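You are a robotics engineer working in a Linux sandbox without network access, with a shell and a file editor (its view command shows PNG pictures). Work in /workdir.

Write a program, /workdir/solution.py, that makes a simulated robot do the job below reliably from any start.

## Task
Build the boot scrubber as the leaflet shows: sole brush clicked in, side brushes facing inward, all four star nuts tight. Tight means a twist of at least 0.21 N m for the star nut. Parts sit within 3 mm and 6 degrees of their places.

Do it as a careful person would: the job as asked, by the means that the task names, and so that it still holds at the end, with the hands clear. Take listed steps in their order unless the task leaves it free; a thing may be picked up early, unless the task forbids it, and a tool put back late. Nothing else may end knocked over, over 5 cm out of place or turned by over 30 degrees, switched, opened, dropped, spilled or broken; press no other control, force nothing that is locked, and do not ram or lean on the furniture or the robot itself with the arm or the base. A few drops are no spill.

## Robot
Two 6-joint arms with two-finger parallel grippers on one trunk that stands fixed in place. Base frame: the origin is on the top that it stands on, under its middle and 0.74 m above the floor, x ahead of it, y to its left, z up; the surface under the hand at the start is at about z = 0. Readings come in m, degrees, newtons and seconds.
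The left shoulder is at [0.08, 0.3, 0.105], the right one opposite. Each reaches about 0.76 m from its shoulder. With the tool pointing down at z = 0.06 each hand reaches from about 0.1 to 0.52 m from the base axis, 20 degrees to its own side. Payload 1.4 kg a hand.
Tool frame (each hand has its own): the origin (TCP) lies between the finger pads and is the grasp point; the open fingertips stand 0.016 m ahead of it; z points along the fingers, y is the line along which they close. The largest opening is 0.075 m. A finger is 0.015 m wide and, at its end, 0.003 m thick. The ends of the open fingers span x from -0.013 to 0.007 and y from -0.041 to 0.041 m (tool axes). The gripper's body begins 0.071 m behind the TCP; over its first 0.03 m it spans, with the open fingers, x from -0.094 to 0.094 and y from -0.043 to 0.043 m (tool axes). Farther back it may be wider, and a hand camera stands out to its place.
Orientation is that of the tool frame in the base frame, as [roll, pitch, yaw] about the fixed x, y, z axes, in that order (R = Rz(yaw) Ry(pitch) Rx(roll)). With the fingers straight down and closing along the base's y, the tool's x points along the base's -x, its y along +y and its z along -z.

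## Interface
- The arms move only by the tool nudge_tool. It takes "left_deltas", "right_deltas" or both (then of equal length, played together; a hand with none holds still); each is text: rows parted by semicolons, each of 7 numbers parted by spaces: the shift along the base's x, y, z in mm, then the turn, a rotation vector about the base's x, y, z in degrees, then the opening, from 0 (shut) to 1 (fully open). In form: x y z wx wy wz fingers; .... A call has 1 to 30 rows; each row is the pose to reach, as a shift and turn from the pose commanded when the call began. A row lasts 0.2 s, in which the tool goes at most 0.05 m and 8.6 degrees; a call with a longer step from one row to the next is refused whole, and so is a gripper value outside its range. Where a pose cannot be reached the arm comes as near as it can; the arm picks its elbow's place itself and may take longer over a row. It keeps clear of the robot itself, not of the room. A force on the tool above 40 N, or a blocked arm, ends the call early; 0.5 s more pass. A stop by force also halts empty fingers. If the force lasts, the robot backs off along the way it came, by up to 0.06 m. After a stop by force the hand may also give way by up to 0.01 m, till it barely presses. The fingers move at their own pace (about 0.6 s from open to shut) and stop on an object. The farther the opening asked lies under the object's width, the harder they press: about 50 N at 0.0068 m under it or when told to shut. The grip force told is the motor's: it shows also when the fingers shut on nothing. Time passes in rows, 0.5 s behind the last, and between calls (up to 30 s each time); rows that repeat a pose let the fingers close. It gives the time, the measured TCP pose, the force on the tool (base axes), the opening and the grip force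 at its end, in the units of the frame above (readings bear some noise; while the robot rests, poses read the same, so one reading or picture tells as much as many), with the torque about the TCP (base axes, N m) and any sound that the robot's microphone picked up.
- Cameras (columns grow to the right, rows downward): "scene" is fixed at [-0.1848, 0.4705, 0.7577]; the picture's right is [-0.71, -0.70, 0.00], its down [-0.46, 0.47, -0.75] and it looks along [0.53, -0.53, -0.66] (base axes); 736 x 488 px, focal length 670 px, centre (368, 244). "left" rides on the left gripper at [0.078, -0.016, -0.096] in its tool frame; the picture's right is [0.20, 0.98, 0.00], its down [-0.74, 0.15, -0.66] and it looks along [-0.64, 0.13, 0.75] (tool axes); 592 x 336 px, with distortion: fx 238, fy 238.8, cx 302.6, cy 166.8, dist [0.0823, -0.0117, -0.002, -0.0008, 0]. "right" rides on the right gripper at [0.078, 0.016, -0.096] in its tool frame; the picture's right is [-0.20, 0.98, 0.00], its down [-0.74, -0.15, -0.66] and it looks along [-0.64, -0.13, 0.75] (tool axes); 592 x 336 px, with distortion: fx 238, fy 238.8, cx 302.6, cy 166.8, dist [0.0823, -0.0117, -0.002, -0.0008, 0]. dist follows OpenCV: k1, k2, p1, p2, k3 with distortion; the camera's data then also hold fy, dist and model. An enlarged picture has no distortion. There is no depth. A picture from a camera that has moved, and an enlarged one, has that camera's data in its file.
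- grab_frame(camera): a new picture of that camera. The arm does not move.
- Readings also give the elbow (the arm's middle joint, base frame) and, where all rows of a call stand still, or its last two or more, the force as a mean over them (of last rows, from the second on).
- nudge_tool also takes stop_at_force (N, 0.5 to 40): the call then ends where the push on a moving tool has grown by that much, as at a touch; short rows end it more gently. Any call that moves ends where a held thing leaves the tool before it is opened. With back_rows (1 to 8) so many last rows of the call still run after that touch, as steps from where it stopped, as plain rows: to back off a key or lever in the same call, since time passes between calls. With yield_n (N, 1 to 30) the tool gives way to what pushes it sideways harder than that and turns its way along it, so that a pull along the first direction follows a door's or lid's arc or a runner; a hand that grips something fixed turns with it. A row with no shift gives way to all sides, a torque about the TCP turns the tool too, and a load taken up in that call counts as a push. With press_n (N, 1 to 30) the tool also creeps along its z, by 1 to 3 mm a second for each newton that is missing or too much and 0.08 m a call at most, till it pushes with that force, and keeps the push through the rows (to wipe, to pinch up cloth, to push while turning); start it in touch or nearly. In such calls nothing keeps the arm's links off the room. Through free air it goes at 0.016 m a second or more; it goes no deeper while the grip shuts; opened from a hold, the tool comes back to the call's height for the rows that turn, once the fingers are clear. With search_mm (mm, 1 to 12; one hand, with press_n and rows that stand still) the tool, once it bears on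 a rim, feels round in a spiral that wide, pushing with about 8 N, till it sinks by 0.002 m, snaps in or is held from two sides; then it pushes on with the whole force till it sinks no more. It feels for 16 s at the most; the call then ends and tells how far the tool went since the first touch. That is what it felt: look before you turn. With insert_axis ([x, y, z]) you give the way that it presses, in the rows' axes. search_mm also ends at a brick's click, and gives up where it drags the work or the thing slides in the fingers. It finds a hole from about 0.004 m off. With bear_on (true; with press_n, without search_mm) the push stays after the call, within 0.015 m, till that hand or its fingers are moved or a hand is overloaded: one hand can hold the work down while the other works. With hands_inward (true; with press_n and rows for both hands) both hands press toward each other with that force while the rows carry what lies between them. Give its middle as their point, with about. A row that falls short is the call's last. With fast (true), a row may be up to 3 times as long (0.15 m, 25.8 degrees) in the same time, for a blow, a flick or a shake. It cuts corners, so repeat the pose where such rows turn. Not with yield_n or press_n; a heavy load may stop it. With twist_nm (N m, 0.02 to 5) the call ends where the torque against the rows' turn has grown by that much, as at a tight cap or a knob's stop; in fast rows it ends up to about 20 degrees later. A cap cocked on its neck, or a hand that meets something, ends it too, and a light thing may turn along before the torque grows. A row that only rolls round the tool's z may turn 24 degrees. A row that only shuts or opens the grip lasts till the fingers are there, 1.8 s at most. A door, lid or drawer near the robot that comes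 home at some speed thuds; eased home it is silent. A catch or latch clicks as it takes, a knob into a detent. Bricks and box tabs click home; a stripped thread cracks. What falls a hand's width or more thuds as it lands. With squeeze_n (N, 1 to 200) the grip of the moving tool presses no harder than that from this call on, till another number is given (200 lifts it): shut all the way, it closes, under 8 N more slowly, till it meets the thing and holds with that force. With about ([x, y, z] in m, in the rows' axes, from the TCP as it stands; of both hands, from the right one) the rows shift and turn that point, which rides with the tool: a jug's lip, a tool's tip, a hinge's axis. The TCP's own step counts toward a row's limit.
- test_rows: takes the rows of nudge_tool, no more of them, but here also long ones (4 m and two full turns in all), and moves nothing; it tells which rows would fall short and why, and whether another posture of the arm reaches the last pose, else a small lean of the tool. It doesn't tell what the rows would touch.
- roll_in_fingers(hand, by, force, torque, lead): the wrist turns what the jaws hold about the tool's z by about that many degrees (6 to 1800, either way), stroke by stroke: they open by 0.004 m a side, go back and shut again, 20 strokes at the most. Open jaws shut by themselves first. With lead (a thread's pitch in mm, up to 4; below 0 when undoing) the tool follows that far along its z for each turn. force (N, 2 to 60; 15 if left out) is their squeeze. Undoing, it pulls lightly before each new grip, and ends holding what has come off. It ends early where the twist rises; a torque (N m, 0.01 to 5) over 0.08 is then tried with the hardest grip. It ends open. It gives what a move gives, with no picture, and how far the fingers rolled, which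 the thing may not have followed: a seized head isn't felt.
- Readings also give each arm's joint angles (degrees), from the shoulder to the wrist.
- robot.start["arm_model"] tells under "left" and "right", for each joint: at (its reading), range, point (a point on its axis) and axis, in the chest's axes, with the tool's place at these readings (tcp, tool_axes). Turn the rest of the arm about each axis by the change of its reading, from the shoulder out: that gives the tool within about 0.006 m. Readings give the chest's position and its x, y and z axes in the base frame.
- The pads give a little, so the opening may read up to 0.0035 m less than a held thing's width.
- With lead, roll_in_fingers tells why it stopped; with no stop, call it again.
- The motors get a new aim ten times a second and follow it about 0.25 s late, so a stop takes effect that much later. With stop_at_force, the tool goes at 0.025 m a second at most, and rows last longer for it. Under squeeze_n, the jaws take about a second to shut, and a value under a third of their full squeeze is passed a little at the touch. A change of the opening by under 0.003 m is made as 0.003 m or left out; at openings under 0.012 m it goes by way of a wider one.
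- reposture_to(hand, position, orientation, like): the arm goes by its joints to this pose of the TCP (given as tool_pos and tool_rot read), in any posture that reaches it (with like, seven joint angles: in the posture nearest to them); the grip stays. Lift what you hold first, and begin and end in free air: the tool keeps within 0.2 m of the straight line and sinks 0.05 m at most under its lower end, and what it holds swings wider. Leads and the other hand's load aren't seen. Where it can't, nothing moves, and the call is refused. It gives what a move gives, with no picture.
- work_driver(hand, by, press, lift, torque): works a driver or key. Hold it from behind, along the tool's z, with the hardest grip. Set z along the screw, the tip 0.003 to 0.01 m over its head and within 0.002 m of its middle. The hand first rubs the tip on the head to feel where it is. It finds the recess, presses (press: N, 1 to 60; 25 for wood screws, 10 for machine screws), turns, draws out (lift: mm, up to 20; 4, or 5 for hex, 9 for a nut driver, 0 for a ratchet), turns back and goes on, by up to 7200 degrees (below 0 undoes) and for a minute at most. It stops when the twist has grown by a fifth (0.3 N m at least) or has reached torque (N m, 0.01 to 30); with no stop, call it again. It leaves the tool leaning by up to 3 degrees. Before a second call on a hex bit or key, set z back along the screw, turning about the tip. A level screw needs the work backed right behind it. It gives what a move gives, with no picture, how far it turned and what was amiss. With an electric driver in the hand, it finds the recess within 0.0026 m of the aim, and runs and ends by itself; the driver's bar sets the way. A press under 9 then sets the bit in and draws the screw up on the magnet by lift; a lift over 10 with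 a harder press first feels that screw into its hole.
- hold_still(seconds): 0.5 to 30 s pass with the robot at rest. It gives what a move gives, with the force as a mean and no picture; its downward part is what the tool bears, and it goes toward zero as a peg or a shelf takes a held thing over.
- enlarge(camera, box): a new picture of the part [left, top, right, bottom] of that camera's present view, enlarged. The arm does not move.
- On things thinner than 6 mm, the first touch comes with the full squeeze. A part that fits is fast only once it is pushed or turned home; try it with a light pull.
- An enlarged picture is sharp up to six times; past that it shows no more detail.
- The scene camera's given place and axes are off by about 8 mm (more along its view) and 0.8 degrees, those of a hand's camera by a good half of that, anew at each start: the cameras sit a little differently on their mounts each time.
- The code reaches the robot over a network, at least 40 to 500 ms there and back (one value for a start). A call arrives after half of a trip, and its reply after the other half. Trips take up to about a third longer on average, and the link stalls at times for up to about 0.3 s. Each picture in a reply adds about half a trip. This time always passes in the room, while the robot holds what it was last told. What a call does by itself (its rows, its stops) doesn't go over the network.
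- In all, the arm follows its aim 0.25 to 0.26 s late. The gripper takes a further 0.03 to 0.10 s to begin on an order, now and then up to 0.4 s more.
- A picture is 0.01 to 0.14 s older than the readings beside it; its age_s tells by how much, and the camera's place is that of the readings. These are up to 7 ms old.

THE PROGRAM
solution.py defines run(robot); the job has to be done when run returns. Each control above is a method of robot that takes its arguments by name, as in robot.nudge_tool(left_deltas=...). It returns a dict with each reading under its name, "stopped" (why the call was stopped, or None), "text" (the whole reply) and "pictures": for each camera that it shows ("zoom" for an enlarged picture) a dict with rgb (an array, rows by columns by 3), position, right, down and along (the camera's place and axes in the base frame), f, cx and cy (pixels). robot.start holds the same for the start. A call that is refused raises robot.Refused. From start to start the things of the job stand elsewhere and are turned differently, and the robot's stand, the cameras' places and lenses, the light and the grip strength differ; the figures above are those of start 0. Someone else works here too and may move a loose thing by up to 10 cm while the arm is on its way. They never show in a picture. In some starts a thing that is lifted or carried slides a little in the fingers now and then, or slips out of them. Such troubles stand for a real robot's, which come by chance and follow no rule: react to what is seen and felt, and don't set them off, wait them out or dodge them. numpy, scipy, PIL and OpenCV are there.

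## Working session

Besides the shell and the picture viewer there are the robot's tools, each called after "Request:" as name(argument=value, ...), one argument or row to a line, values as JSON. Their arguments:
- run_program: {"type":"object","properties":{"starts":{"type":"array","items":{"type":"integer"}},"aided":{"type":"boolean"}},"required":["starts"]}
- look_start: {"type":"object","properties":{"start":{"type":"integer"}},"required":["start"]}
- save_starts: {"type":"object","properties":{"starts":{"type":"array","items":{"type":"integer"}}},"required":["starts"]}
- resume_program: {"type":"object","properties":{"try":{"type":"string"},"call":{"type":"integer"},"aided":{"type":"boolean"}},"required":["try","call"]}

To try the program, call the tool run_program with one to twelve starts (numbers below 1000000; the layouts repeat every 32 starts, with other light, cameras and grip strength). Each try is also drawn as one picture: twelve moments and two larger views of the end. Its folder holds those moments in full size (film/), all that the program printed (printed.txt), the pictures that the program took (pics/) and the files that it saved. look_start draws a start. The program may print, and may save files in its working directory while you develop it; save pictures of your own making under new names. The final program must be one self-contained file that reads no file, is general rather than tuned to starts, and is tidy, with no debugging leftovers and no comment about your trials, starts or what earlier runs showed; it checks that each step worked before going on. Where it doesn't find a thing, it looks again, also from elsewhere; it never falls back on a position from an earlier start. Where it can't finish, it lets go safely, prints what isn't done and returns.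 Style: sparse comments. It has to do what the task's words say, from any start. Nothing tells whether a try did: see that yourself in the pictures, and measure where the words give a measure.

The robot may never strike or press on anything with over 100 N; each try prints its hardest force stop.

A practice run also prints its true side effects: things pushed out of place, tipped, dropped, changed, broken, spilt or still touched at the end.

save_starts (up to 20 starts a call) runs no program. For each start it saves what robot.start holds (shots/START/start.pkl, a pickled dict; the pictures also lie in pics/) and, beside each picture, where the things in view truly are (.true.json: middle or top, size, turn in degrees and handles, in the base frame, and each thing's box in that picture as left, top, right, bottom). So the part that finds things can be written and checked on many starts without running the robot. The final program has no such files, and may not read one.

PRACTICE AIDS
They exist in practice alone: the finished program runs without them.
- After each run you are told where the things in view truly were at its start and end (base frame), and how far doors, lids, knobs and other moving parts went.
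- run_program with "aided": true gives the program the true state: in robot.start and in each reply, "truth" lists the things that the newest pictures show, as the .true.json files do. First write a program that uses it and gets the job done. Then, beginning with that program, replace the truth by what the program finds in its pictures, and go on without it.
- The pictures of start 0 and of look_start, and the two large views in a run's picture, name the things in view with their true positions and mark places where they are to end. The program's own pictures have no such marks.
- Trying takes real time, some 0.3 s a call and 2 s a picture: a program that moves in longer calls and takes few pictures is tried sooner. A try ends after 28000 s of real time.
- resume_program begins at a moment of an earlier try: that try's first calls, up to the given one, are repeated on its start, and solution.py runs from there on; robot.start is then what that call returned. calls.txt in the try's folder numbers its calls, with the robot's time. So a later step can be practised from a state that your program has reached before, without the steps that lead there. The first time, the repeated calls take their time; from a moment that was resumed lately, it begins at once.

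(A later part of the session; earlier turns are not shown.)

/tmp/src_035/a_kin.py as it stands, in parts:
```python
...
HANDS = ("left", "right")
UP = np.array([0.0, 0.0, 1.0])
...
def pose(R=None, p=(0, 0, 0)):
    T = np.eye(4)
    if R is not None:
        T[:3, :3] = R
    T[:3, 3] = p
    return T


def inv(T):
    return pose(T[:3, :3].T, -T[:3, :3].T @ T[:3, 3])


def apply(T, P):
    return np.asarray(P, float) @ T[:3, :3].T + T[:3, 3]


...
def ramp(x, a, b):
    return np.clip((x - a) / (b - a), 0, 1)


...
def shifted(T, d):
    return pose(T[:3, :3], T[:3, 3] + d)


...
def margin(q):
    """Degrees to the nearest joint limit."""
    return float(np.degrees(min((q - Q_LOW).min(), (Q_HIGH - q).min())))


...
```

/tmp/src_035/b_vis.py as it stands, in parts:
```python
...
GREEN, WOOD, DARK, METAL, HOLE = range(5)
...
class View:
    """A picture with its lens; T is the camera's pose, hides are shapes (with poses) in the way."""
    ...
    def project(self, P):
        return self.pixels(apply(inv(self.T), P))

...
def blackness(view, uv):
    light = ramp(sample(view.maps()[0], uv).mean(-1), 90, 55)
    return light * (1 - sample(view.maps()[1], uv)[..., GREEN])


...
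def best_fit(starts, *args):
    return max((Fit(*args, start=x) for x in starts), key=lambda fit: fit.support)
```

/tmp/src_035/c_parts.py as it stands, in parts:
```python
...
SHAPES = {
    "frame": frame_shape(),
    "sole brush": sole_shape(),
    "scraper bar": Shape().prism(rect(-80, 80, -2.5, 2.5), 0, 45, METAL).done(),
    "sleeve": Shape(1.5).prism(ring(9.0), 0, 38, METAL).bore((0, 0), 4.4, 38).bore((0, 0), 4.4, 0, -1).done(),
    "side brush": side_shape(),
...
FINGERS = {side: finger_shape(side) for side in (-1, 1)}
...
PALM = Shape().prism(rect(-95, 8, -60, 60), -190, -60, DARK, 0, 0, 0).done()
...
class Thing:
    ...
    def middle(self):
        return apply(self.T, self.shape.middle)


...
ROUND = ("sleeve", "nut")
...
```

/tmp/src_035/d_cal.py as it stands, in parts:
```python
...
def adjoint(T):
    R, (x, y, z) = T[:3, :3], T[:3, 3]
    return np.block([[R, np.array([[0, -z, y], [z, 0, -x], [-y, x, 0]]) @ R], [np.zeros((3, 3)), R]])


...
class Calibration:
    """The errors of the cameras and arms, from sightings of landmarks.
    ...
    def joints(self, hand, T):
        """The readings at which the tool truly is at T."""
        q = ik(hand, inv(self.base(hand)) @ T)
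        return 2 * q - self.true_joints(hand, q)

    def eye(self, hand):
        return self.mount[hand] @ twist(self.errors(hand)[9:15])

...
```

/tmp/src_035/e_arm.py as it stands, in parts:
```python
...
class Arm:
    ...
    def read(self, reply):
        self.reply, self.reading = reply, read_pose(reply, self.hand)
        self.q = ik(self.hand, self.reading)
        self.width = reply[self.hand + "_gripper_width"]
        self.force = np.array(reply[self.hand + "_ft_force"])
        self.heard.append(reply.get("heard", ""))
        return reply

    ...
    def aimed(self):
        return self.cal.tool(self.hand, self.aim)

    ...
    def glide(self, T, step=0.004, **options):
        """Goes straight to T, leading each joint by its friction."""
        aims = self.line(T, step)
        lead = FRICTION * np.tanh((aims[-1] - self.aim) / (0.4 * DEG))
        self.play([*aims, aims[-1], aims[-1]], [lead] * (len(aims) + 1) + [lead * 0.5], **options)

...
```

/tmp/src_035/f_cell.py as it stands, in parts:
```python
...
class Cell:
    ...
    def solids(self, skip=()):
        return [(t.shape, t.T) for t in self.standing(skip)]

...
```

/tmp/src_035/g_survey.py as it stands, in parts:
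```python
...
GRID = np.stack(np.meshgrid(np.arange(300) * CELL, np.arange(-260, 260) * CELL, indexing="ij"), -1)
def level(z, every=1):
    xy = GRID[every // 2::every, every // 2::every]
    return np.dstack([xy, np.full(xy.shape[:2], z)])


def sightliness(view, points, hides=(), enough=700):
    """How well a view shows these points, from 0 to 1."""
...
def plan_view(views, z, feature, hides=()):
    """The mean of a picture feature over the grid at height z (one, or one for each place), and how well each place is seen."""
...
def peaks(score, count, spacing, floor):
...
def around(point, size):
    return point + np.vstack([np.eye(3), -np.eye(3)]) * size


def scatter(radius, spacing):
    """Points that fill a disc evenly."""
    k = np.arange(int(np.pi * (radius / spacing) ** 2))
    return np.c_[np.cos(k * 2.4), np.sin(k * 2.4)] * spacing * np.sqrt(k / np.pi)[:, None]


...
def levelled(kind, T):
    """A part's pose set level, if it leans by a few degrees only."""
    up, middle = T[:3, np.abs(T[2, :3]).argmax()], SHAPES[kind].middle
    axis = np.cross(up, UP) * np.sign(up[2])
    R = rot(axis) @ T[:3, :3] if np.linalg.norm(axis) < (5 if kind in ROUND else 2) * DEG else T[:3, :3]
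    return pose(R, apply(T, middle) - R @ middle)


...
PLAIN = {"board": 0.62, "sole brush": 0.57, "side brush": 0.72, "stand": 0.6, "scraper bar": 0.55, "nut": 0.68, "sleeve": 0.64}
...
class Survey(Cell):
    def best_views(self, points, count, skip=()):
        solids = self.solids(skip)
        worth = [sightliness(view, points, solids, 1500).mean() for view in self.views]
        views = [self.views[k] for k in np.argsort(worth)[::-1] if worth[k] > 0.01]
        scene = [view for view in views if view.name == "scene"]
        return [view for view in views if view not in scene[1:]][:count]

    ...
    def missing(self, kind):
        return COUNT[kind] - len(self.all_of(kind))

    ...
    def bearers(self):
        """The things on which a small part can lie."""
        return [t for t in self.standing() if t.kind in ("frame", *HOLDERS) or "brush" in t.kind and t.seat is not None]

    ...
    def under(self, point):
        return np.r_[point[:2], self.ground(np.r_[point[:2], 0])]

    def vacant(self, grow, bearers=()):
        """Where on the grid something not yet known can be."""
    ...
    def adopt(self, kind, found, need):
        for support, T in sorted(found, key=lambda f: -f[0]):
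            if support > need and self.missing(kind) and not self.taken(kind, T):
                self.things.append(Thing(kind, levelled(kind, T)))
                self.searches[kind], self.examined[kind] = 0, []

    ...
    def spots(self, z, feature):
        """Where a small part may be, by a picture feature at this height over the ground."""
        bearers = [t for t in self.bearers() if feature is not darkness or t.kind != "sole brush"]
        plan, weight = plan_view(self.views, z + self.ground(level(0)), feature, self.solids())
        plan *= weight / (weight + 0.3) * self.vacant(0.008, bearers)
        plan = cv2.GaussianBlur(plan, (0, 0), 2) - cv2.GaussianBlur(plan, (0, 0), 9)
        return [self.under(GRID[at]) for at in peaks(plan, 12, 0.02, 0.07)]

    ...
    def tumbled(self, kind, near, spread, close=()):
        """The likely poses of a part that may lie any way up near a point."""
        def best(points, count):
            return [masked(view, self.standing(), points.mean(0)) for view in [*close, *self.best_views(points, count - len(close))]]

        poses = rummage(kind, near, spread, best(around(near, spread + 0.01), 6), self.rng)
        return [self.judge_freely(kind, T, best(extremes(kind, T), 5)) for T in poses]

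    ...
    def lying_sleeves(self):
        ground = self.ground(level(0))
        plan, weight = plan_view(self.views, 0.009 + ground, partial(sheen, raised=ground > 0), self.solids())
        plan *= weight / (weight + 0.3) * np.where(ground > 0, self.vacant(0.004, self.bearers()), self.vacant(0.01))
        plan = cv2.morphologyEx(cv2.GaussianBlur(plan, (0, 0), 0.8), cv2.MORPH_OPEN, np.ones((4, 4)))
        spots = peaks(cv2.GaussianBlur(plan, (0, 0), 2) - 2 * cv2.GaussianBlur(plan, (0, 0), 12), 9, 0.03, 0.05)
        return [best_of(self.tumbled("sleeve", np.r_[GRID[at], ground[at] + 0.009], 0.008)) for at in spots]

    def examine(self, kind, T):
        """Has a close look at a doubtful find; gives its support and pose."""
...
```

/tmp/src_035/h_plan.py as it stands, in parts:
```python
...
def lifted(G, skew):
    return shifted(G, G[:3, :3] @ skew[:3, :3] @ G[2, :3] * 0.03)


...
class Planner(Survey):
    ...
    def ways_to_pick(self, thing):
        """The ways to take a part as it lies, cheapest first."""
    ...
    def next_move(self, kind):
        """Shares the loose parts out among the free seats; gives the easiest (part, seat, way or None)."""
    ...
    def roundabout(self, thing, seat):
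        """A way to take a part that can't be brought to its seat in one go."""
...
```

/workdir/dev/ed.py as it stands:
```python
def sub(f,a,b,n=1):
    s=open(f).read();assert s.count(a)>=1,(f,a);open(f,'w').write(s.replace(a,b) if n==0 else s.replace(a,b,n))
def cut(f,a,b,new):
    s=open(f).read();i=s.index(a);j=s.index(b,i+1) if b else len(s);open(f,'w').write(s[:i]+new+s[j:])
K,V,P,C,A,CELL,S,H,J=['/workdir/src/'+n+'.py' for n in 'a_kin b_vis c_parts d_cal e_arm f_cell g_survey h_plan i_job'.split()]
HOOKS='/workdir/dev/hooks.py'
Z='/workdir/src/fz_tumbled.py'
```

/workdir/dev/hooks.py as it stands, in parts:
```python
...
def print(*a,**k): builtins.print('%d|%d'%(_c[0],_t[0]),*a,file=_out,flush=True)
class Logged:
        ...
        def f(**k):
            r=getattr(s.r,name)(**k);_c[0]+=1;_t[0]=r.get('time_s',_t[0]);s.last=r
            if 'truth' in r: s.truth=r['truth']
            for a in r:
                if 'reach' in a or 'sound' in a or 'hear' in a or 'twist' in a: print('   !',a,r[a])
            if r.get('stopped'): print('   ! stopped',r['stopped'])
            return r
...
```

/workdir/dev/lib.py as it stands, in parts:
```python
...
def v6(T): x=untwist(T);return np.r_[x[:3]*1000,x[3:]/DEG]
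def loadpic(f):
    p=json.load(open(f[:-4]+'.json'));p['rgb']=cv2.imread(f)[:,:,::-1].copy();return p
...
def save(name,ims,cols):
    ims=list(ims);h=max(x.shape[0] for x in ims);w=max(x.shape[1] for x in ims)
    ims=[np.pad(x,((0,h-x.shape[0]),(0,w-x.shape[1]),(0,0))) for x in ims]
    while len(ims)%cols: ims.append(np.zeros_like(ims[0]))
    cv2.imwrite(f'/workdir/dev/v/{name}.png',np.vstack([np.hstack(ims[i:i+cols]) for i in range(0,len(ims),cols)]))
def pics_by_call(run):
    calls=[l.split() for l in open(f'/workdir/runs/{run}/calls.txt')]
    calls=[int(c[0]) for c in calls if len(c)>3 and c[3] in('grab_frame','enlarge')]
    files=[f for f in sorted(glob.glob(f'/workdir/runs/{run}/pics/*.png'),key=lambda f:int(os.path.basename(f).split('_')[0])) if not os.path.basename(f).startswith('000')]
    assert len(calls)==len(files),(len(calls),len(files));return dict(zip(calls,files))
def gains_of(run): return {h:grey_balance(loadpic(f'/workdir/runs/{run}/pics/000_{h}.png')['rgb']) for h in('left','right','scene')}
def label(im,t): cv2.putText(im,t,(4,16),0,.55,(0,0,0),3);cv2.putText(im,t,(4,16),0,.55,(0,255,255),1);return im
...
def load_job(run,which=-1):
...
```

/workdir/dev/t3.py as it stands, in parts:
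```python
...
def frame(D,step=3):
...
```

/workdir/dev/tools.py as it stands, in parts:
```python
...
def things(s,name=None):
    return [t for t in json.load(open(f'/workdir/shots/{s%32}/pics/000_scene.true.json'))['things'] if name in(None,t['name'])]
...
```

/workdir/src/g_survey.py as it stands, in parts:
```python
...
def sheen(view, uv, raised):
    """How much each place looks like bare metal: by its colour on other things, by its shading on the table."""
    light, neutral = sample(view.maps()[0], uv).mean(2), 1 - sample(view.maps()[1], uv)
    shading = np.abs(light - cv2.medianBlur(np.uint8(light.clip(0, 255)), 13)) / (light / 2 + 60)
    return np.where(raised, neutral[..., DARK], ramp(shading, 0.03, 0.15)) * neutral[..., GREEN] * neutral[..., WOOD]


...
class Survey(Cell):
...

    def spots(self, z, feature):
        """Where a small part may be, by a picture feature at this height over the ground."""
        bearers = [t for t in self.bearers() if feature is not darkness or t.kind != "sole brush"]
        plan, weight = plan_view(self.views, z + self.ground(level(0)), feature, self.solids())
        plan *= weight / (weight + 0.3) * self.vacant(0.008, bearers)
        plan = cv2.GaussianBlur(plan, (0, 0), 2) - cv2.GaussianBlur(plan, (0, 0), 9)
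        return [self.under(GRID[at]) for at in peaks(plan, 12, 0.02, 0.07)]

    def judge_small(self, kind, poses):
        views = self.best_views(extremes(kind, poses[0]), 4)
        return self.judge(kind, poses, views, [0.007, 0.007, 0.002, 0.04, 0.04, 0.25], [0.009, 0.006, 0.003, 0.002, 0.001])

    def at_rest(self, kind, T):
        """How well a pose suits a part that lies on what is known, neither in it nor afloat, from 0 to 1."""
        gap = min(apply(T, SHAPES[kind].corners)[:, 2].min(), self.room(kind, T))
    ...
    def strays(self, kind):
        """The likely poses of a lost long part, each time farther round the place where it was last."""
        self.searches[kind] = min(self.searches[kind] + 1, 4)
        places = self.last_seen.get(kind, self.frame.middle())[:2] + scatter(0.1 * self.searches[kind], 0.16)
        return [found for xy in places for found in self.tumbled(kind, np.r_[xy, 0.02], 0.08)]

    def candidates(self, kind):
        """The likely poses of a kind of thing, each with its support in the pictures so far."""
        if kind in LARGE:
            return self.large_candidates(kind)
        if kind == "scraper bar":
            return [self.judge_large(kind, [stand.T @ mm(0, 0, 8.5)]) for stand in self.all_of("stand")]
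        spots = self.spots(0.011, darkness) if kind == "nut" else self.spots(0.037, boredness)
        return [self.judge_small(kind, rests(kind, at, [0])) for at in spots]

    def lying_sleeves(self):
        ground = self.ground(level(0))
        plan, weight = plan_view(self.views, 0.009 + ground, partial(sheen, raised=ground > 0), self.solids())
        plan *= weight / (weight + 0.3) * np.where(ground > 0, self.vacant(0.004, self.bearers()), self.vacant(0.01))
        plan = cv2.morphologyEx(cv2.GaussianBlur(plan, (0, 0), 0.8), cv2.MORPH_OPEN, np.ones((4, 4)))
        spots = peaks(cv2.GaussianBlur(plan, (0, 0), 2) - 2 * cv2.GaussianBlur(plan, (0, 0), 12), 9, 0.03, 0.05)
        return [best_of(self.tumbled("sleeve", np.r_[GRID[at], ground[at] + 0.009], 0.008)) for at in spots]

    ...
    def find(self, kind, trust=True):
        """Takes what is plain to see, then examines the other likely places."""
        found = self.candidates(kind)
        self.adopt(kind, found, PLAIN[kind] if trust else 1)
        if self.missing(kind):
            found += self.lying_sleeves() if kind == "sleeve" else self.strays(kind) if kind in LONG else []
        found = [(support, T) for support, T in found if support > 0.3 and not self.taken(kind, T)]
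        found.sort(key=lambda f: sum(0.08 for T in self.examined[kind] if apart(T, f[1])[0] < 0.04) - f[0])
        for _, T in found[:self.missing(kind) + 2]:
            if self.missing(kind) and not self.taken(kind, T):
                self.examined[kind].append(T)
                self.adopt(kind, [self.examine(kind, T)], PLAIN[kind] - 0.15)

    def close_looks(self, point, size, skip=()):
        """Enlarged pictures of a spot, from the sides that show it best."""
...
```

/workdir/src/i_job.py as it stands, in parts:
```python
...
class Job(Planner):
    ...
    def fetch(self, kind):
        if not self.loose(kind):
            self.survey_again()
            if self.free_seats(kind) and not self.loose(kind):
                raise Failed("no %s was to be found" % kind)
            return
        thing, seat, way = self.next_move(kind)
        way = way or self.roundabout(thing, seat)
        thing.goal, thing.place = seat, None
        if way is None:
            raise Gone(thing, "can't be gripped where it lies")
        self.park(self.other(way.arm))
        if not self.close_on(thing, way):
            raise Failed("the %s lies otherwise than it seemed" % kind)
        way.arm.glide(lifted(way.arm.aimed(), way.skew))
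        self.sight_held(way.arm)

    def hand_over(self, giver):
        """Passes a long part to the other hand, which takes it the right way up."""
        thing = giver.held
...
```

View /workdir/dev/v/m.png

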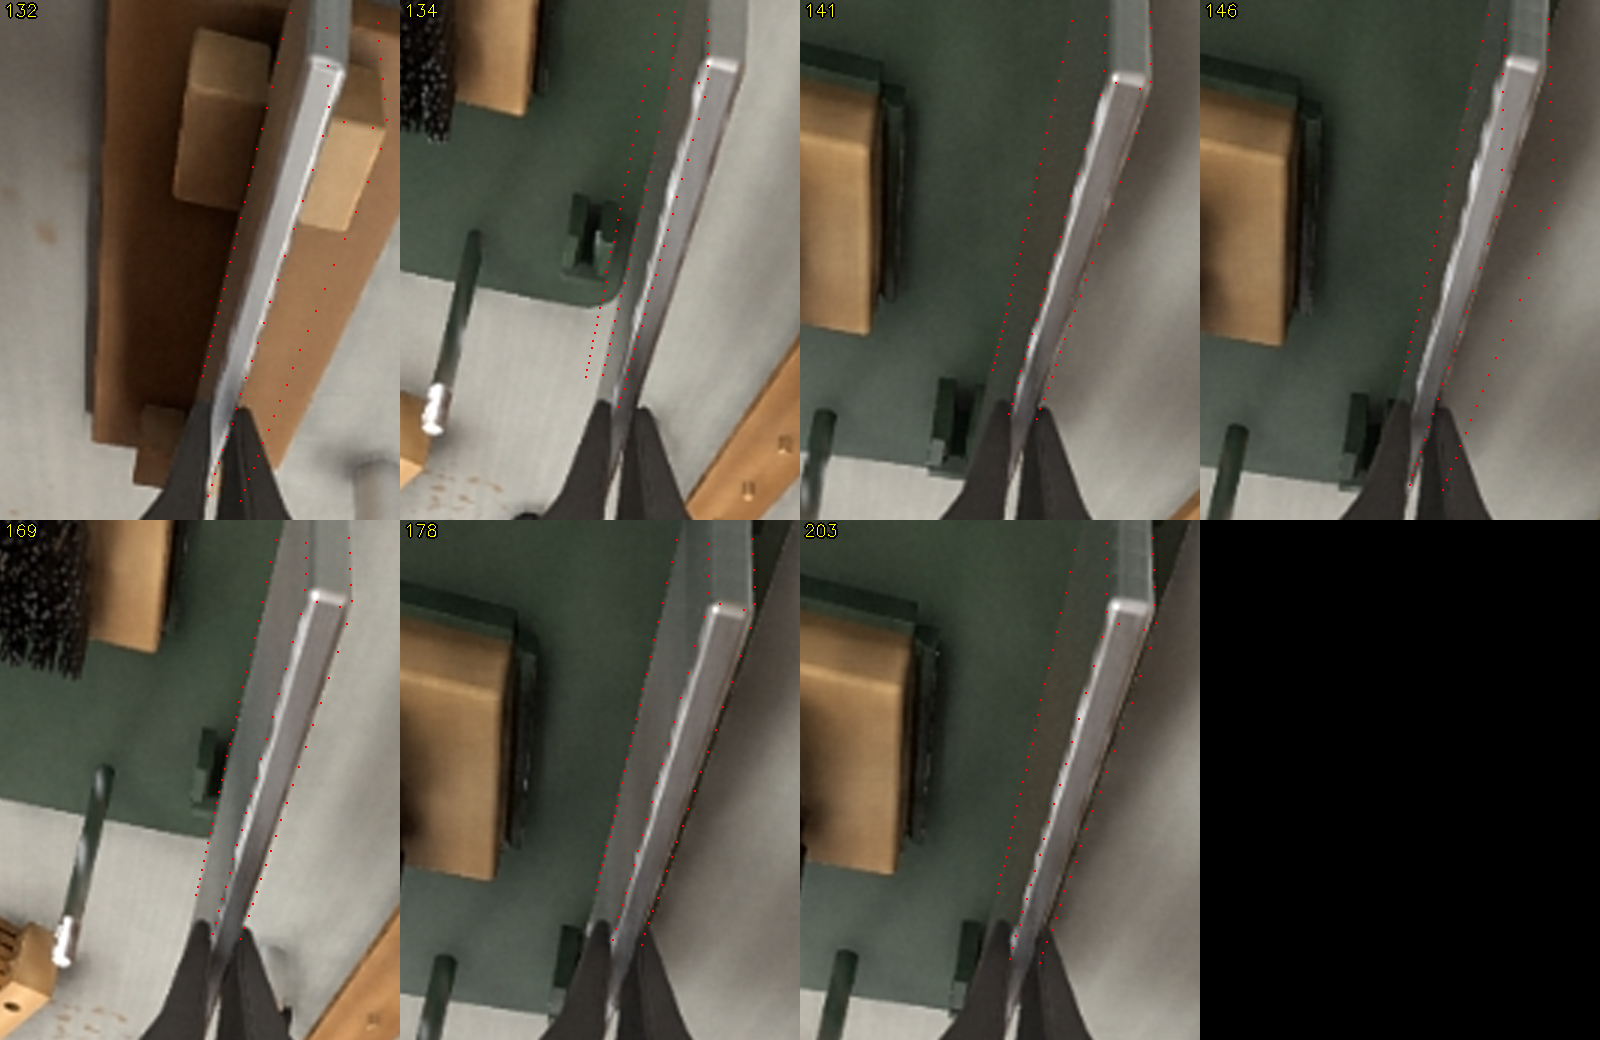

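```bash
cd /workdir && cat > /tmp/b.py <<'E'
exec(open('/workdir/dev/lib.py').read())
import re
for run in sys.argv[1:]:
    run=os.path.basename(run);lines=open(f'/workdir/runs/{run}/out.txt').read().split('\n');pics=pics_by_call(run);gains=gains_of(run)
    states=sorted(int(f.split('_')[-1][:-4]) for f in glob.glob(f'/workdir/runs/{run}/state_*.pkl'))
    out=[]
    for l in lines:
        m=re.match(r'(\d+)\|\d+ +held sup (\S+)',l)
        if not m: continue
        c=int(m[1]);d=pickle.load(open(f'/workdir/runs/{run}/state_{max(s for s in states if s<=c)}.pkl','rb'))
        hs=[h for h in HANDS if d['arms'][h]['held'] is not None]
        if len(hs)!=1: continue
        h=hs[0];a=d['arms'][h];kind=d['things'][a['held']]['kind']
        if kind in ROUND: continue
        cal=Calibration.__new__(Calibration);cal.__dict__.update(d['cal']);G=a['grasped'];A=adjoint(inv(G));shape=SHAPES[kind]
        v=View(loadpic(pics[c]),gains[h]);v.T=cal.eye(h);v.hides=[(PALM,np.eye(4))]+[(FINGERS[s],pose(None,[0,s*a['span']/2,0])) for s in(-1,1)]
        spread = A @ np.diag([0.005, 0.0005, 0.006, 0.005, 0.04, 0.005]) ** 2 @ A.T;R=[.003,.002,.001,.001]
        old=best_fit([A @ [x, 0, z, 0, turn, 0] for x in (-0.005, 0, 0.005) for z in (-0.005, 0, 0.005, 0.01, 0.015) for turn in (-0.08, 0, 0.08)],[v],shape,G,spread,R)
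        new=[]
        for dz in (.015,.025):
            G2=shifted(G,[0,0,dz]);A2=adjoint(inv(G2));sp=A2 @ np.diag([0.005, 0.0005, 0.006, 0.005, 0.04, 0.005]) ** 2 @ A2.T
            new.append(best_fit([A2 @ [x, 0, z, 0, turn, 0] for x in (-0.01,-0.005, 0, 0.005) for z in (-.005,0) for turn in (-0.06, 0, 0.06)],[v],shape,G2,sp,R))
        new=max(new,key=lambda f:f.support)
        if new.support>old.support+.01 or old.support<.6: print(run,c,kind,'old %.2f'%old.support,v6(inv(G)@old.T)[[0,2,4]].round(0),'new %.2f'%new.support,v6(inv(G)@new.T)[[0,2,4]].round(0),flush=True)
        out.append(kind)
    print(run,len(out),flush=True)
E
ls -d runs/035_* runs/034_start19[89] runs/034_start20[014] | OMP_NUM_THREADS=1 xargs -P 2 -n 1 python3 /tmp/b.py 2>&1 | tail -90
```

```text
034_start198 88 sole brush old 0.58 [-0. -0.  0.] new 0.42 [  0. -24.  -0.]
034_start198 93 sole brush old 0.54 [-0. -1.  0.] new 0.43 [  0. -24.  -0.]
034_start198 97 sole brush old 0.56 [-0. -1.  0.] new 0.42 [  0. -24.  -0.]
034_start199 193 scraper bar old 0.75 [ 1.  4. -0.] new 0.77 [ 2.  8. -2.]
034_start198 133 scraper bar old 0.79 [-5. -5.  1.] new 0.81 [-6. -9. -0.]
034_start199 204 scraper bar old 0.73 [-0.  4. -0.] new 0.75 [ 1. 10. -1.]
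034_start198 146 scraper bar old 0.79 [-5. -3.  1.] new 0.80 [ -6. -11.  -0.]
034_start198 155 scraper bar old 0.72 [-5. -4.  1.] new 0.73 [-5. -8. -0.]
034_start199 13
034_start198 19
034_start200 229 scraper bar old 0.80 [ 0. -4. -1.] new 0.81 [ 0. -5. -1.]
034_start200 237 scraper bar old 0.80 [ 0. -4. -1.] new 0.81 [ 0. -5. -1.]
034_start200 240 scraper bar old 0.80 [ 0. -4. -1.] new 0.81 [ 0. -5. -1.]
034_start201 15
034_start200 25
035_start205 157 scraper bar old 0.74 [ 1. -2. -0.] new 0.75 [ 2. -5.  1.]
035_start205 15
035_start206 107 sole brush old 0.75 [ -0. -12.  -0.] new 0.76 [ -0. -12.   0.]
035_start206 111 sole brush old 0.74 [ -0. -12.  -0.] new 0.75 [ -0. -12.   0.]
035_start206 115 sole brush old 0.74 [ -0. -12.  -0.] new 0.75 [ -0. -12.   0.]
034_start204 25
035_start206 132 scraper bar old 0.56 [-4. -2.  0.] new 0.47 [ 7. -5.  1.]
035_start206 134 scraper bar old 0.56 [-3. -2. -0.] new 0.50 [ 8. -4.  0.]
035_start206 141 scraper bar old 0.45 [ -1. -14.  -2.] new 0.62 [  9. -23.   1.]
035_start206 146 scraper bar old 0.54 [-4. -2. -1.] new 0.52 [ 2. -8.  0.]
035_start206 151 scraper bar old 0.54 [  0. -13.  -1.] new 0.67 [ 10. -22.   0.]
035_start206 156 scraper bar old 0.53 [-2. -2. -0.] new 0.49 [ 9. -9. -0.]
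035_start206 169 scraper bar old 0.56 [ 6. -7. -1.] new 0.58 [  8. -12.  -0.]
035_start206 175 scraper bar old 0.63 [-6. -8. -1.] new 0.66 [  9. -20.   0.]
035_start206 178 scraper bar old 0.70 [ -3. -12.  -2.] new 0.72 [  6. -22.   0.]
035_start207 193 scraper bar old 0.59 [-0.  4.  1.] new 0.38 [  4. -18.  -0.]
035_start206 183 scraper bar old 0.70 [  2. -11.  -1.] new 0.71 [  6. -21.   0.]
035_start206 187 scraper bar old 0.65 [  2. -11.  -1.] new 0.72 [  6. -22.  -0.]
035_start206 197 scraper bar old 0.60 [-6. -8. -0.] new 0.69 [ 10. -21.   0.]
035_start206 203 scraper bar old 0.64 [-6. -8. -1.] new 0.66 [  4. -22.   0.]
035_start206 212 scraper bar old 0.57 [-6. -9. -1.] new 0.63 [ 12. -21.  -1.]
035_start206 229 scraper bar old 0.75 [ 3. -3. -1.] new 0.76 [ 3. -6.  0.]
035_start206 234 scraper bar old 0.75 [ 2. -2. -1.] new 0.77 [ 2. -5.  0.]
035_start206 239 scraper bar old 0.75 [ 2. -2. -0.] new 0.76 [ 2. -5.  0.]
035_start206 23
035_start207 19
035_start209 100 sole brush old 0.51 [ 0.  1. -0.] new 0.39 [ -0. -11.   0.]
035_start209 102 sole brush old 0.54 [ 0.  2. -0.] new 0.43 [ -0. -10.   0.]
035_start209 107 sole brush old 0.53 [ 0.  1. -0.] new 0.47 [-0. -9.  0.]
035_start209 111 sole brush old 0.53 [ 0.  2. -0.] new 0.50 [ -1. -10.   0.]
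035_start209 17
035_start208 21
035_start210 15
035_start211 17
035_start212 427 side brush old 0.74 [-0.  5.  0.] new 0.75 [-0.  5.  0.]
035_start213 22
035_start212 24
035_start215 136 scraper bar old 0.74 [-1.  1.  0.] new 0.76 [-1. -2. -0.]
035_start214 16
035_start215 15
035_start216 20
```

```bash
cd /workdir && cat > /tmp/e.py <<'E'
exec(open('/workdir/dev/ed.py').read())
sub(J,'''        way.arm.glide(lifted(way.arm.aimed(), way.skew))
''','''        way.arm.glide(lifted(way.arm.aimed(), way.skew))
        higher = shifted(way.arm.aimed(), UP * 0.025)
        if kind == "scraper bar" and margin(self.cal.joints(way.arm.hand, higher)) > 1:
            way.arm.glide(higher)
''')
E
python3 /tmp/e.py; ls runs/035_start206/state_* | sed 's/.*_//; s/.pkl//' | sort -n | tr '\n' ' '
cat > /tmp/c.py <<'E'
exec(open('/workdir/dev/lib.py').read())
job=load_job('035_start206',int(sys.argv[1]));P=np.array([.280,.148,.024])+np.r_[job.frame.T[:2,3]-[.258,.071],0]
print(P,len(job.views),[(t.kind,t.seat) for t in job.things if t.kind=='sleeve'])
views=job.best_views(around(P,.02),8);ims=[]
for v in views:
    u=v.project(P);s=v.f[0]/np.linalg.norm(P-v.T[:3,3])*.06;M=np.array([[180/s,0,180-u[0]*180/s],[0,180/s,180-u[1]*180/s]])
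    ims.append(label(cv2.warpAffine(v.rgb[:,:,::-1],M,(360,360),flags=cv2.INTER_CUBIC),'%s %d %.2f'%(v.name,v.call,sightliness(v,around(P,.02),job.solids(),1500).mean())))
ground=job.ground(level(0));plan,weight=plan_view(job.views,.009+ground,partial(sheen,raised=ground>0),job.solids())
i,j=int(P[0]/CELL),int(P[1]/CELL)+260
def crop(a): return cv2.cvtColor(cv2.resize(np.uint8(np.clip(a[i-40:i+40,j-40:j+40]*255,0,255)),(360,360),interpolation=0),cv2.COLOR_GRAY2BGR)
vac=np.where(ground > 0, job.vacant(0.004, job.bearers()), job.vacant(0.01))
p2=plan*weight/(weight+.3)*vac;p3=cv2.morphologyEx(cv2.GaussianBlur(p2, (0, 0), 0.8), cv2.MORPH_OPEN, np.ones((4, 4)));sc=cv2.GaussianBlur(p3, (0, 0), 2) - 2 * cv2.GaussianBlur(p3, (0, 0), 12)
ims+=[crop(plan),crop(vac),crop(p3),crop(sc*3)]
print([(GRID[at]*1000,round(float(sc[at]),2)) for at in peaks(sc,9,.03,.05)])
t=time.time();print([(round(s,2),apply(T,SHAPES['sleeve'].middle)*1000) for s,T in job.tumbled('sleeve',P,.008)],time.time()-t)
save('m',ims,4)
E
python3 /tmp/c.py 509
```

```text
89 98 122 132 162 167 195 210 216 227 245 257 281 293 309 324 341 352 357 369 417 431 439 450 509 581 582 651 652 729 730 800 801 865 866 933 [0.28 0.15 0.02] 24 [('sleeve', 0), ('sleeve', 1), ('sleeve', 2)]
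[(array([ 273., -540.]), 0.4), (array([ 216., -549.]), 0.36), (array([ 135., -627.]), 0.33), (array([138., 717.]), 0.31), (array([ 168., -627.]), 0.28), (array([ 201., -627.]), 0.25), (array([ 270., -627.]), 0.23), (array([ 87., 702.]), 0.22), (array([ 237., -627.]), 0.21)]
[(np.float64(0.74), array([282.4 , 147.26,  24.81]))] 2.0183210372924805
```

View /workdir/dev/v/m.png

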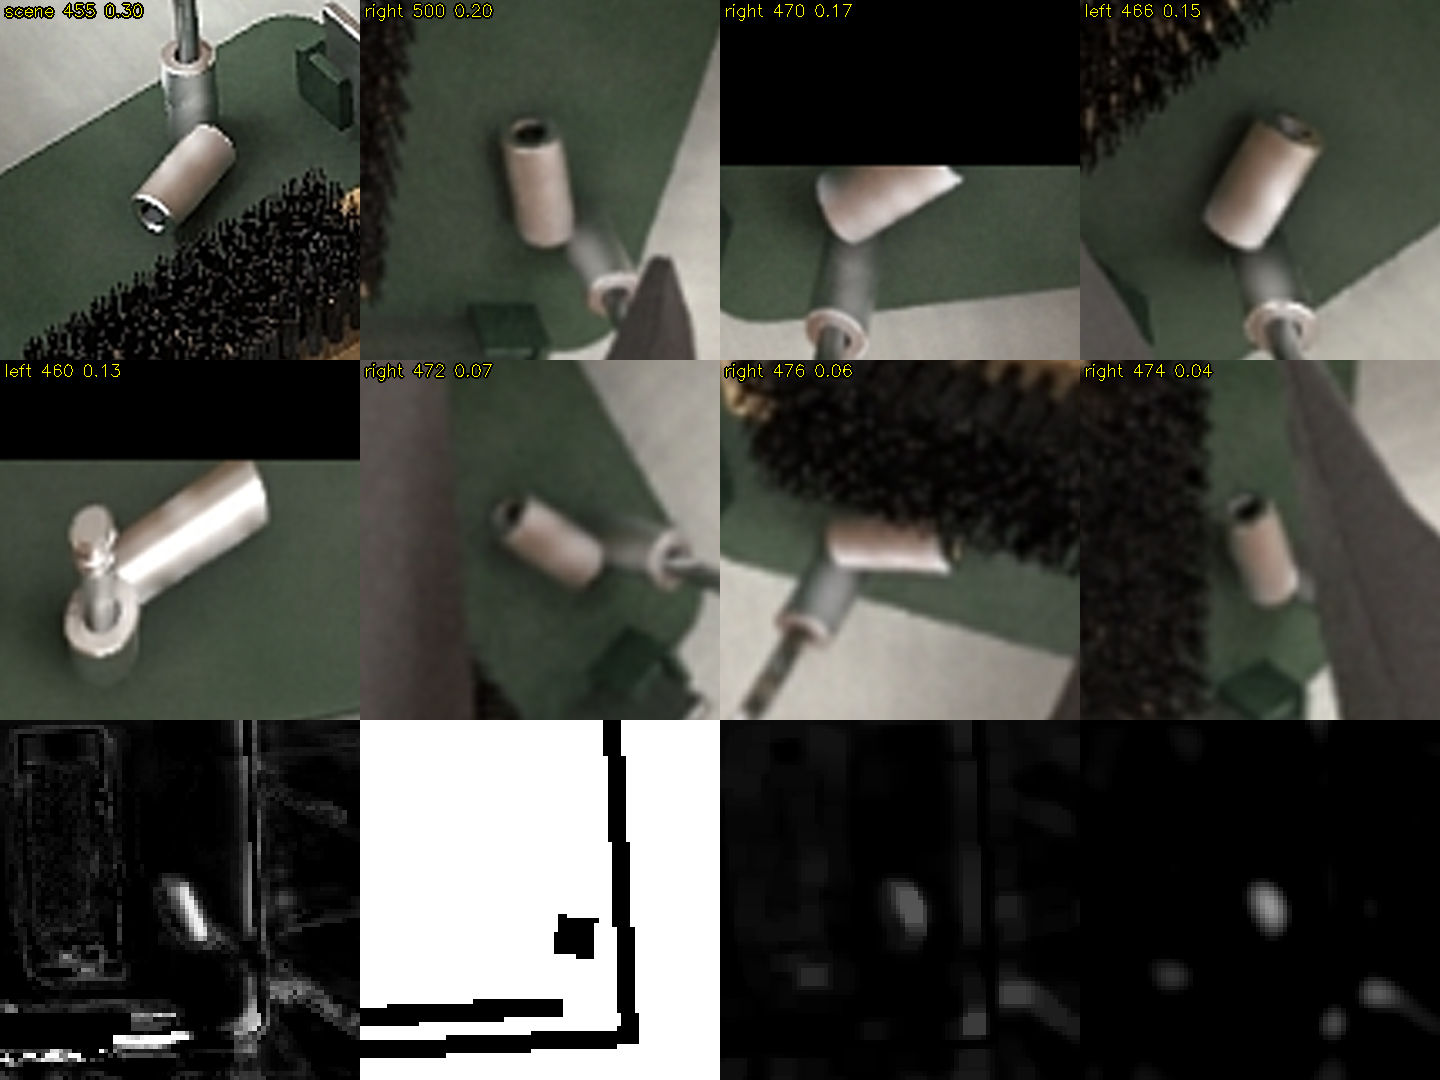

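```bash
cd /workdir && cat > /tmp/e.py <<'E'
exec(open('/workdir/dev/ed.py').read())
sub(S,'''np.where(raised, neutral[..., DARK], ramp(shading, 0.03, 0.15))''','''np.where(raised, 1 - blackness(view, uv), ramp(shading, 0.03, 0.15))''')
sub(S,'''        plan = cv2.GaussianBlur(plan, (0, 0), 2) - cv2.GaussianBlur(plan, (0, 0), 9)
        return [self.under(GRID[at]) for at in peaks(plan, 12, 0.02, 0.07)]
''','''        plan = cv2.GaussianBlur(plan, (0, 0), 2) - cv2.GaussianBlur(plan, (0, 0), 9)
        return [self.under(GRID[at]) for at in self.likeliest(kind, plan, 12, 0.02, 0.07)]

    def likeliest(self, kind, score, count, spacing, floor):
        """A score's peaks: those near where a part was lost come first, and there are more after each search in vain."""
        if kind in self.last_seen:
            score = score * (1 + np.exp(-((GRID - self.last_seen[kind][:2]) ** 2).sum(2) / 0.2 ** 2))
        return peaks(score, count + 6 * min(self.searches[kind], 3), spacing, floor)
''')
sub(S,'def spots(self, z, feature):','def spots(self, kind, z, feature):')
sub(S,'''self.spots(0.011, darkness) if kind == "nut" else self.spots(0.037, boredness)''','''self.spots(kind, 0.011, darkness) if kind == "nut" else self.spots(kind, 0.037, boredness)''')
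sub(S,'''        spots = peaks(cv2.GaussianBlur(plan, (0, 0), 2) - 2 * cv2.GaussianBlur(plan, (0, 0), 12), 9, 0.03, 0.05)''','''        spots = self.likeliest("sleeve", cv2.GaussianBlur(plan, (0, 0), 2) - 2 * cv2.GaussianBlur(plan, (0, 0), 12), 9, 0.03, 0.05)''')
sub(S,'''        self.searches[kind] = min(self.searches[kind] + 1, 4)
        places = self.last_seen.get(kind, self.frame.middle())[:2] + scatter(0.1 * self.searches[kind], 0.16)''','''        places = self.last_seen.get(kind, self.frame.middle())[:2] + scatter(0.1 * min(self.searches[kind] + 1, 4), 0.16)''')
sub(S,'''                self.adopt(kind, [self.examine(kind, T)], PLAIN[kind] - 0.15)
''','''                self.adopt(kind, [self.examine(kind, T)], PLAIN[kind] - 0.15)
        self.searches[kind] += bool(self.missing(kind))
''')
E
python3 /tmp/e.py
cat > /tmp/c.py <<'E'
exec(open('/workdir/dev/lib.py').read())
for run,c in [a.split(':') for a in sys.argv[1:]]:
    job=load_job(run,int(c));d=pickle.load(open(f'/workdir/runs/{run}/state_{c}.pkl','rb'));job.last_seen=d.get('last',{})
    job.things=[t for t in job.things if t.kind!='sleeve' or t.seat is not None or t.T[2,2]>.9]
    t=time.time();f=job.lying_sleeves()
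    print(run,c,job.last_seen.get('sleeve'),' '.join('%.2f(%.0f,%.0f,%.0f)'%(s,*apply(T,SHAPES['sleeve'].middle)*1000) for s,T in f),'%.0fs'%(time.time()-t),flush=True)
E
grep -l "ADOPT sleeve.*@\(8\|9\)[0-9])" runs/02[89]*/out.txt runs/03*/out.txt | head -20; python3 /tmp/c.py 035_start206:509 035_start206:581 035_start206:417 035_start211:$(ls runs/035_start211/state_* | sed 's/.*_//; s/.pkl//' | sort -n | head -1)
```

```text
runs/028_start137/out.txt
runs/028_start158/out.txt
runs/029_start137/out.txt
runs/031_start171/out.txt
runs/031_start190/out.txt
runs/031_start191/out.txt
runs/033_start190/out.txt
runs/035_start206/out.txt
runs/035_start211/out.txt
035_start206 509 [0.18 0.16 0.03] 0.75(283,147,25) 0.28(290,-519,29) -0.00(214,-536,85) 0.39(144,-630,15) -0.00(158,735,54) 0.11(155,-635,33) 0.40(179,-631,14) 0.04(273,44,28) 0.24(256,-634,20) 18s
035_start206 581 [0.18 0.16 0.03] 0.46(289,151,23) 0.30(240,-543,14) -0.00(148,719,58) 0.08(203,-325,9) 0.23(136,155,13) -0.00(195,275,79) 0.06(332,166,22) 0.10(253,44,20) 0.15(66,710,31) 24s
035_start206 417 [0.18 0.16 0.03] 0.24(188,-46,41) 0.27(142,-633,20) 0.27(200,-632,11) 0.30(238,-633,14) 0.27(210,-633,17) 0.27(293,-633,14) 0.08(256,-81,41) 0.39(204,-34,86) 0.23(343,-233,28) 17s
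035_start211 89 None 0.73(451,-237,8) 0.35(50,-26,10) 0.44(204,-273,15) 0.04(123,101,24) 0.31(606,-150,31) -0.00(238,659,86) 0.41(162,-365,15) 0.43(204,-267,20) 0.48(192,-348,11) 32s
```

```bash
cd /workdir && args=""; for r in 028_start137 028_start158 029_start137 031_start190 031_start191; do l=$(grep -m1 -E "EXAMINE sleeve 0\.[5-9].*tilt (8|9)[0-9]|ADOPT sleeve 0.64 0\.[6-9][0-9]\([-0-9,]*@(8|9)[0-9]" runs/$r/out.txt); c=$(echo "$l" | cut -d'|' -f1); echo "$r: ${l:0:90}"; s=$(ls runs/$r/state_* | sed 's/.*_//; s/.pkl//' | sort -n | awk -v c=${c:-0} '$1>=c{print;exit}'); [ -n "$c" ] && args="$args $r:$s"; done; echo $args | tr ' ' '\n' | OMP_NUM_THREADS=1 xargs -P 2 -n 1 python3 /tmp/c.py 2>&1 | cut -c1-220
cat > /tmp/d.py <<'E'
exec(open('/workdir/dev/lib.py').read())
job=load_job('035_start206',509);P=np.array([.282,.147,.024])
s,T=job.tumbled('sleeve',P,.008)[0];t=Thing('sleeve',levelled('sleeve',T));job.things.append(t)
th,seat,way=job.next_move('sleeve');print(seat,way and way.cost)
ways=job.ways_to_pick(t);print(len(ways),[(w.arm.hand,round(w.cost,1)) for w in ways[:5]]);w=job.roundabout(t,seat);print(w and (w.arm.hand,w.cost))
E
python3 /tmp/d.py
```

```text
028_start137: 
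028_start158: 90|181 EXAMINE sleeve 0.76 [ 555.38 -434.15    8.57] tilt 91 cpu 1.3
029_start137: 49|930 EXAMINE sleeve 0.82 [292.5  168.72  22.51] tilt 92 cpu 1.4
031_start190: 146|388 EXAMINE sleeve 0.78 [ 550.62 -434.55    8.46] tilt 89 cpu 1.4
031_start191: 89|216 EXAMINE sleeve 0.75 [438.36  94.26   6.27] tilt 90 cpu 1.6
Traceback (most recent call last):
  File "/tmp/c.py", line 3, in <module>
    job=load_job(run,int(c));d=pickle.load(open(f'/workdir/runs/{run}/state_{c}.pkl','rb'));job.last_seen=d.get('last',{})
  File "<string>", line 38, in load_job
  File "<string>", line 6, in loadpic
FileNotFoundError: [Errno 2] No such file or directory: '/workdir/runs/029_start137/pics/000_left.json'
028_start158 90 None 0.41(216,183,50) 0.28(473,183,15) -0.00(78,-78,48) 0.31(367,-531,19) 0.36(226,202,44) 0.71(555,-434,10) 0.00(586,7,10) 0.00(601,-220,9) 0.18(64,30,28) 34s
031_start190 146 None 0.16(70,-82,20) 0.30(471,194,22) 0.38(363,-530,15) 0.72(550,-434,9) 0.35(53,-17,17) 0.33(228,222,33) 0.37(124,296,31) 0.42(341,-736,20) 0.37(516,-56,18) 33s
031_start191 99 None 0.33(440,232,18) 0.74(438,94,8) 0.32(371,221,16) 0.33(74,-183,19) 0.30(370,-227,13) 0.09(122,756,39) 0.07(221,-252,8) -0.00(463,418,100) 0.00(585,189,10) 29s
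3 None
18 [('left', np.float64(4.2)), ('right', np.float64(4.9)), ('right', np.float64(5.2)), ('right', np.float64(5.2)), ('right', np.float64(5.6))]
('left', np.float64(4.150255772098321))
```

```bash
cd /workdir && cat build.sh && ./build.sh && wc -l solution.py && python3 -c "import ast;ast.parse(open('solution.py').read());print('parses')" && python3 dev/unused.py; grep -n "open(\|pickle\|imwrite\|truth\|hook" solution.py | head -20; diff -r src /tmp/src_035 | head -120
```

```text
#!/bin/bash
# ./build.sh [dev files...]  -> solution.py
cd /workdir; cat src/*.py "$@" > solution.py; python3 -m py_compile solution.py && wc -l solution.py
2656 solution.py
2656 solution.py
parses
156 7
diff -r src/g_survey.py /tmp/src_035/g_survey.py
55c55
<     return np.where(raised, 1 - blackness(view, uv), ramp(shading, 0.03, 0.15)) * neutral[..., GREEN] * neutral[..., WOOD]
---
>     return np.where(raised, neutral[..., DARK], ramp(shading, 0.03, 0.15)) * neutral[..., GREEN] * neutral[..., WOOD]
263c263
<     def spots(self, kind, z, feature):
---
>     def spots(self, z, feature):
269,275c269
<         return [self.under(GRID[at]) for at in self.likeliest(kind, plan, 12, 0.02, 0.07)]
< 
<     def likeliest(self, kind, score, count, spacing, floor):
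<         """A score's peaks: those near where a part was lost come first, and there are more after each search in vain."""
<         if kind in self.last_seen:
<             score = score * (1 + np.exp(-((GRID - self.last_seen[kind][:2]) ** 2).sum(2) / 0.2 ** 2))
<         return peaks(score, count + 6 * min(self.searches[kind], 3), spacing, floor)
---
>         return [self.under(GRID[at]) for at in peaks(plan, 12, 0.02, 0.07)]
307c301,302
<         places = self.last_seen.get(kind, self.frame.middle())[:2] + scatter(0.1 * min(self.searches[kind] + 1, 4), 0.16)
---
>         self.searches[kind] = min(self.searches[kind] + 1, 4)
>         places = self.last_seen.get(kind, self.frame.middle())[:2] + scatter(0.1 * self.searches[kind], 0.16)
316c311
<         spots = self.spots(kind, 0.011, darkness) if kind == "nut" else self.spots(kind, 0.037, boredness)
---
>         spots = self.spots(0.011, darkness) if kind == "nut" else self.spots(0.037, boredness)
324c319
<         spots = self.likeliest("sleeve", cv2.GaussianBlur(plan, (0, 0), 2) - 2 * cv2.GaussianBlur(plan, (0, 0), 12), 9, 0.03, 0.05)
---
>         spots = peaks(cv2.GaussianBlur(plan, (0, 0), 2) - 2 * cv2.GaussianBlur(plan, (0, 0), 12), 9, 0.03, 0.05)
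354d348
<         self.searches[kind] += bool(self.missing(kind))
diff -r src/i_job.py /tmp/src_035/i_job.py
114,116d113
<         higher = shifted(way.arm.aimed(), UP * 0.025)
<         if kind == "scraper bar" and margin(self.cal.joints(way.arm.hand, higher)) > 1:
<             way.arm.glide(higher)
```

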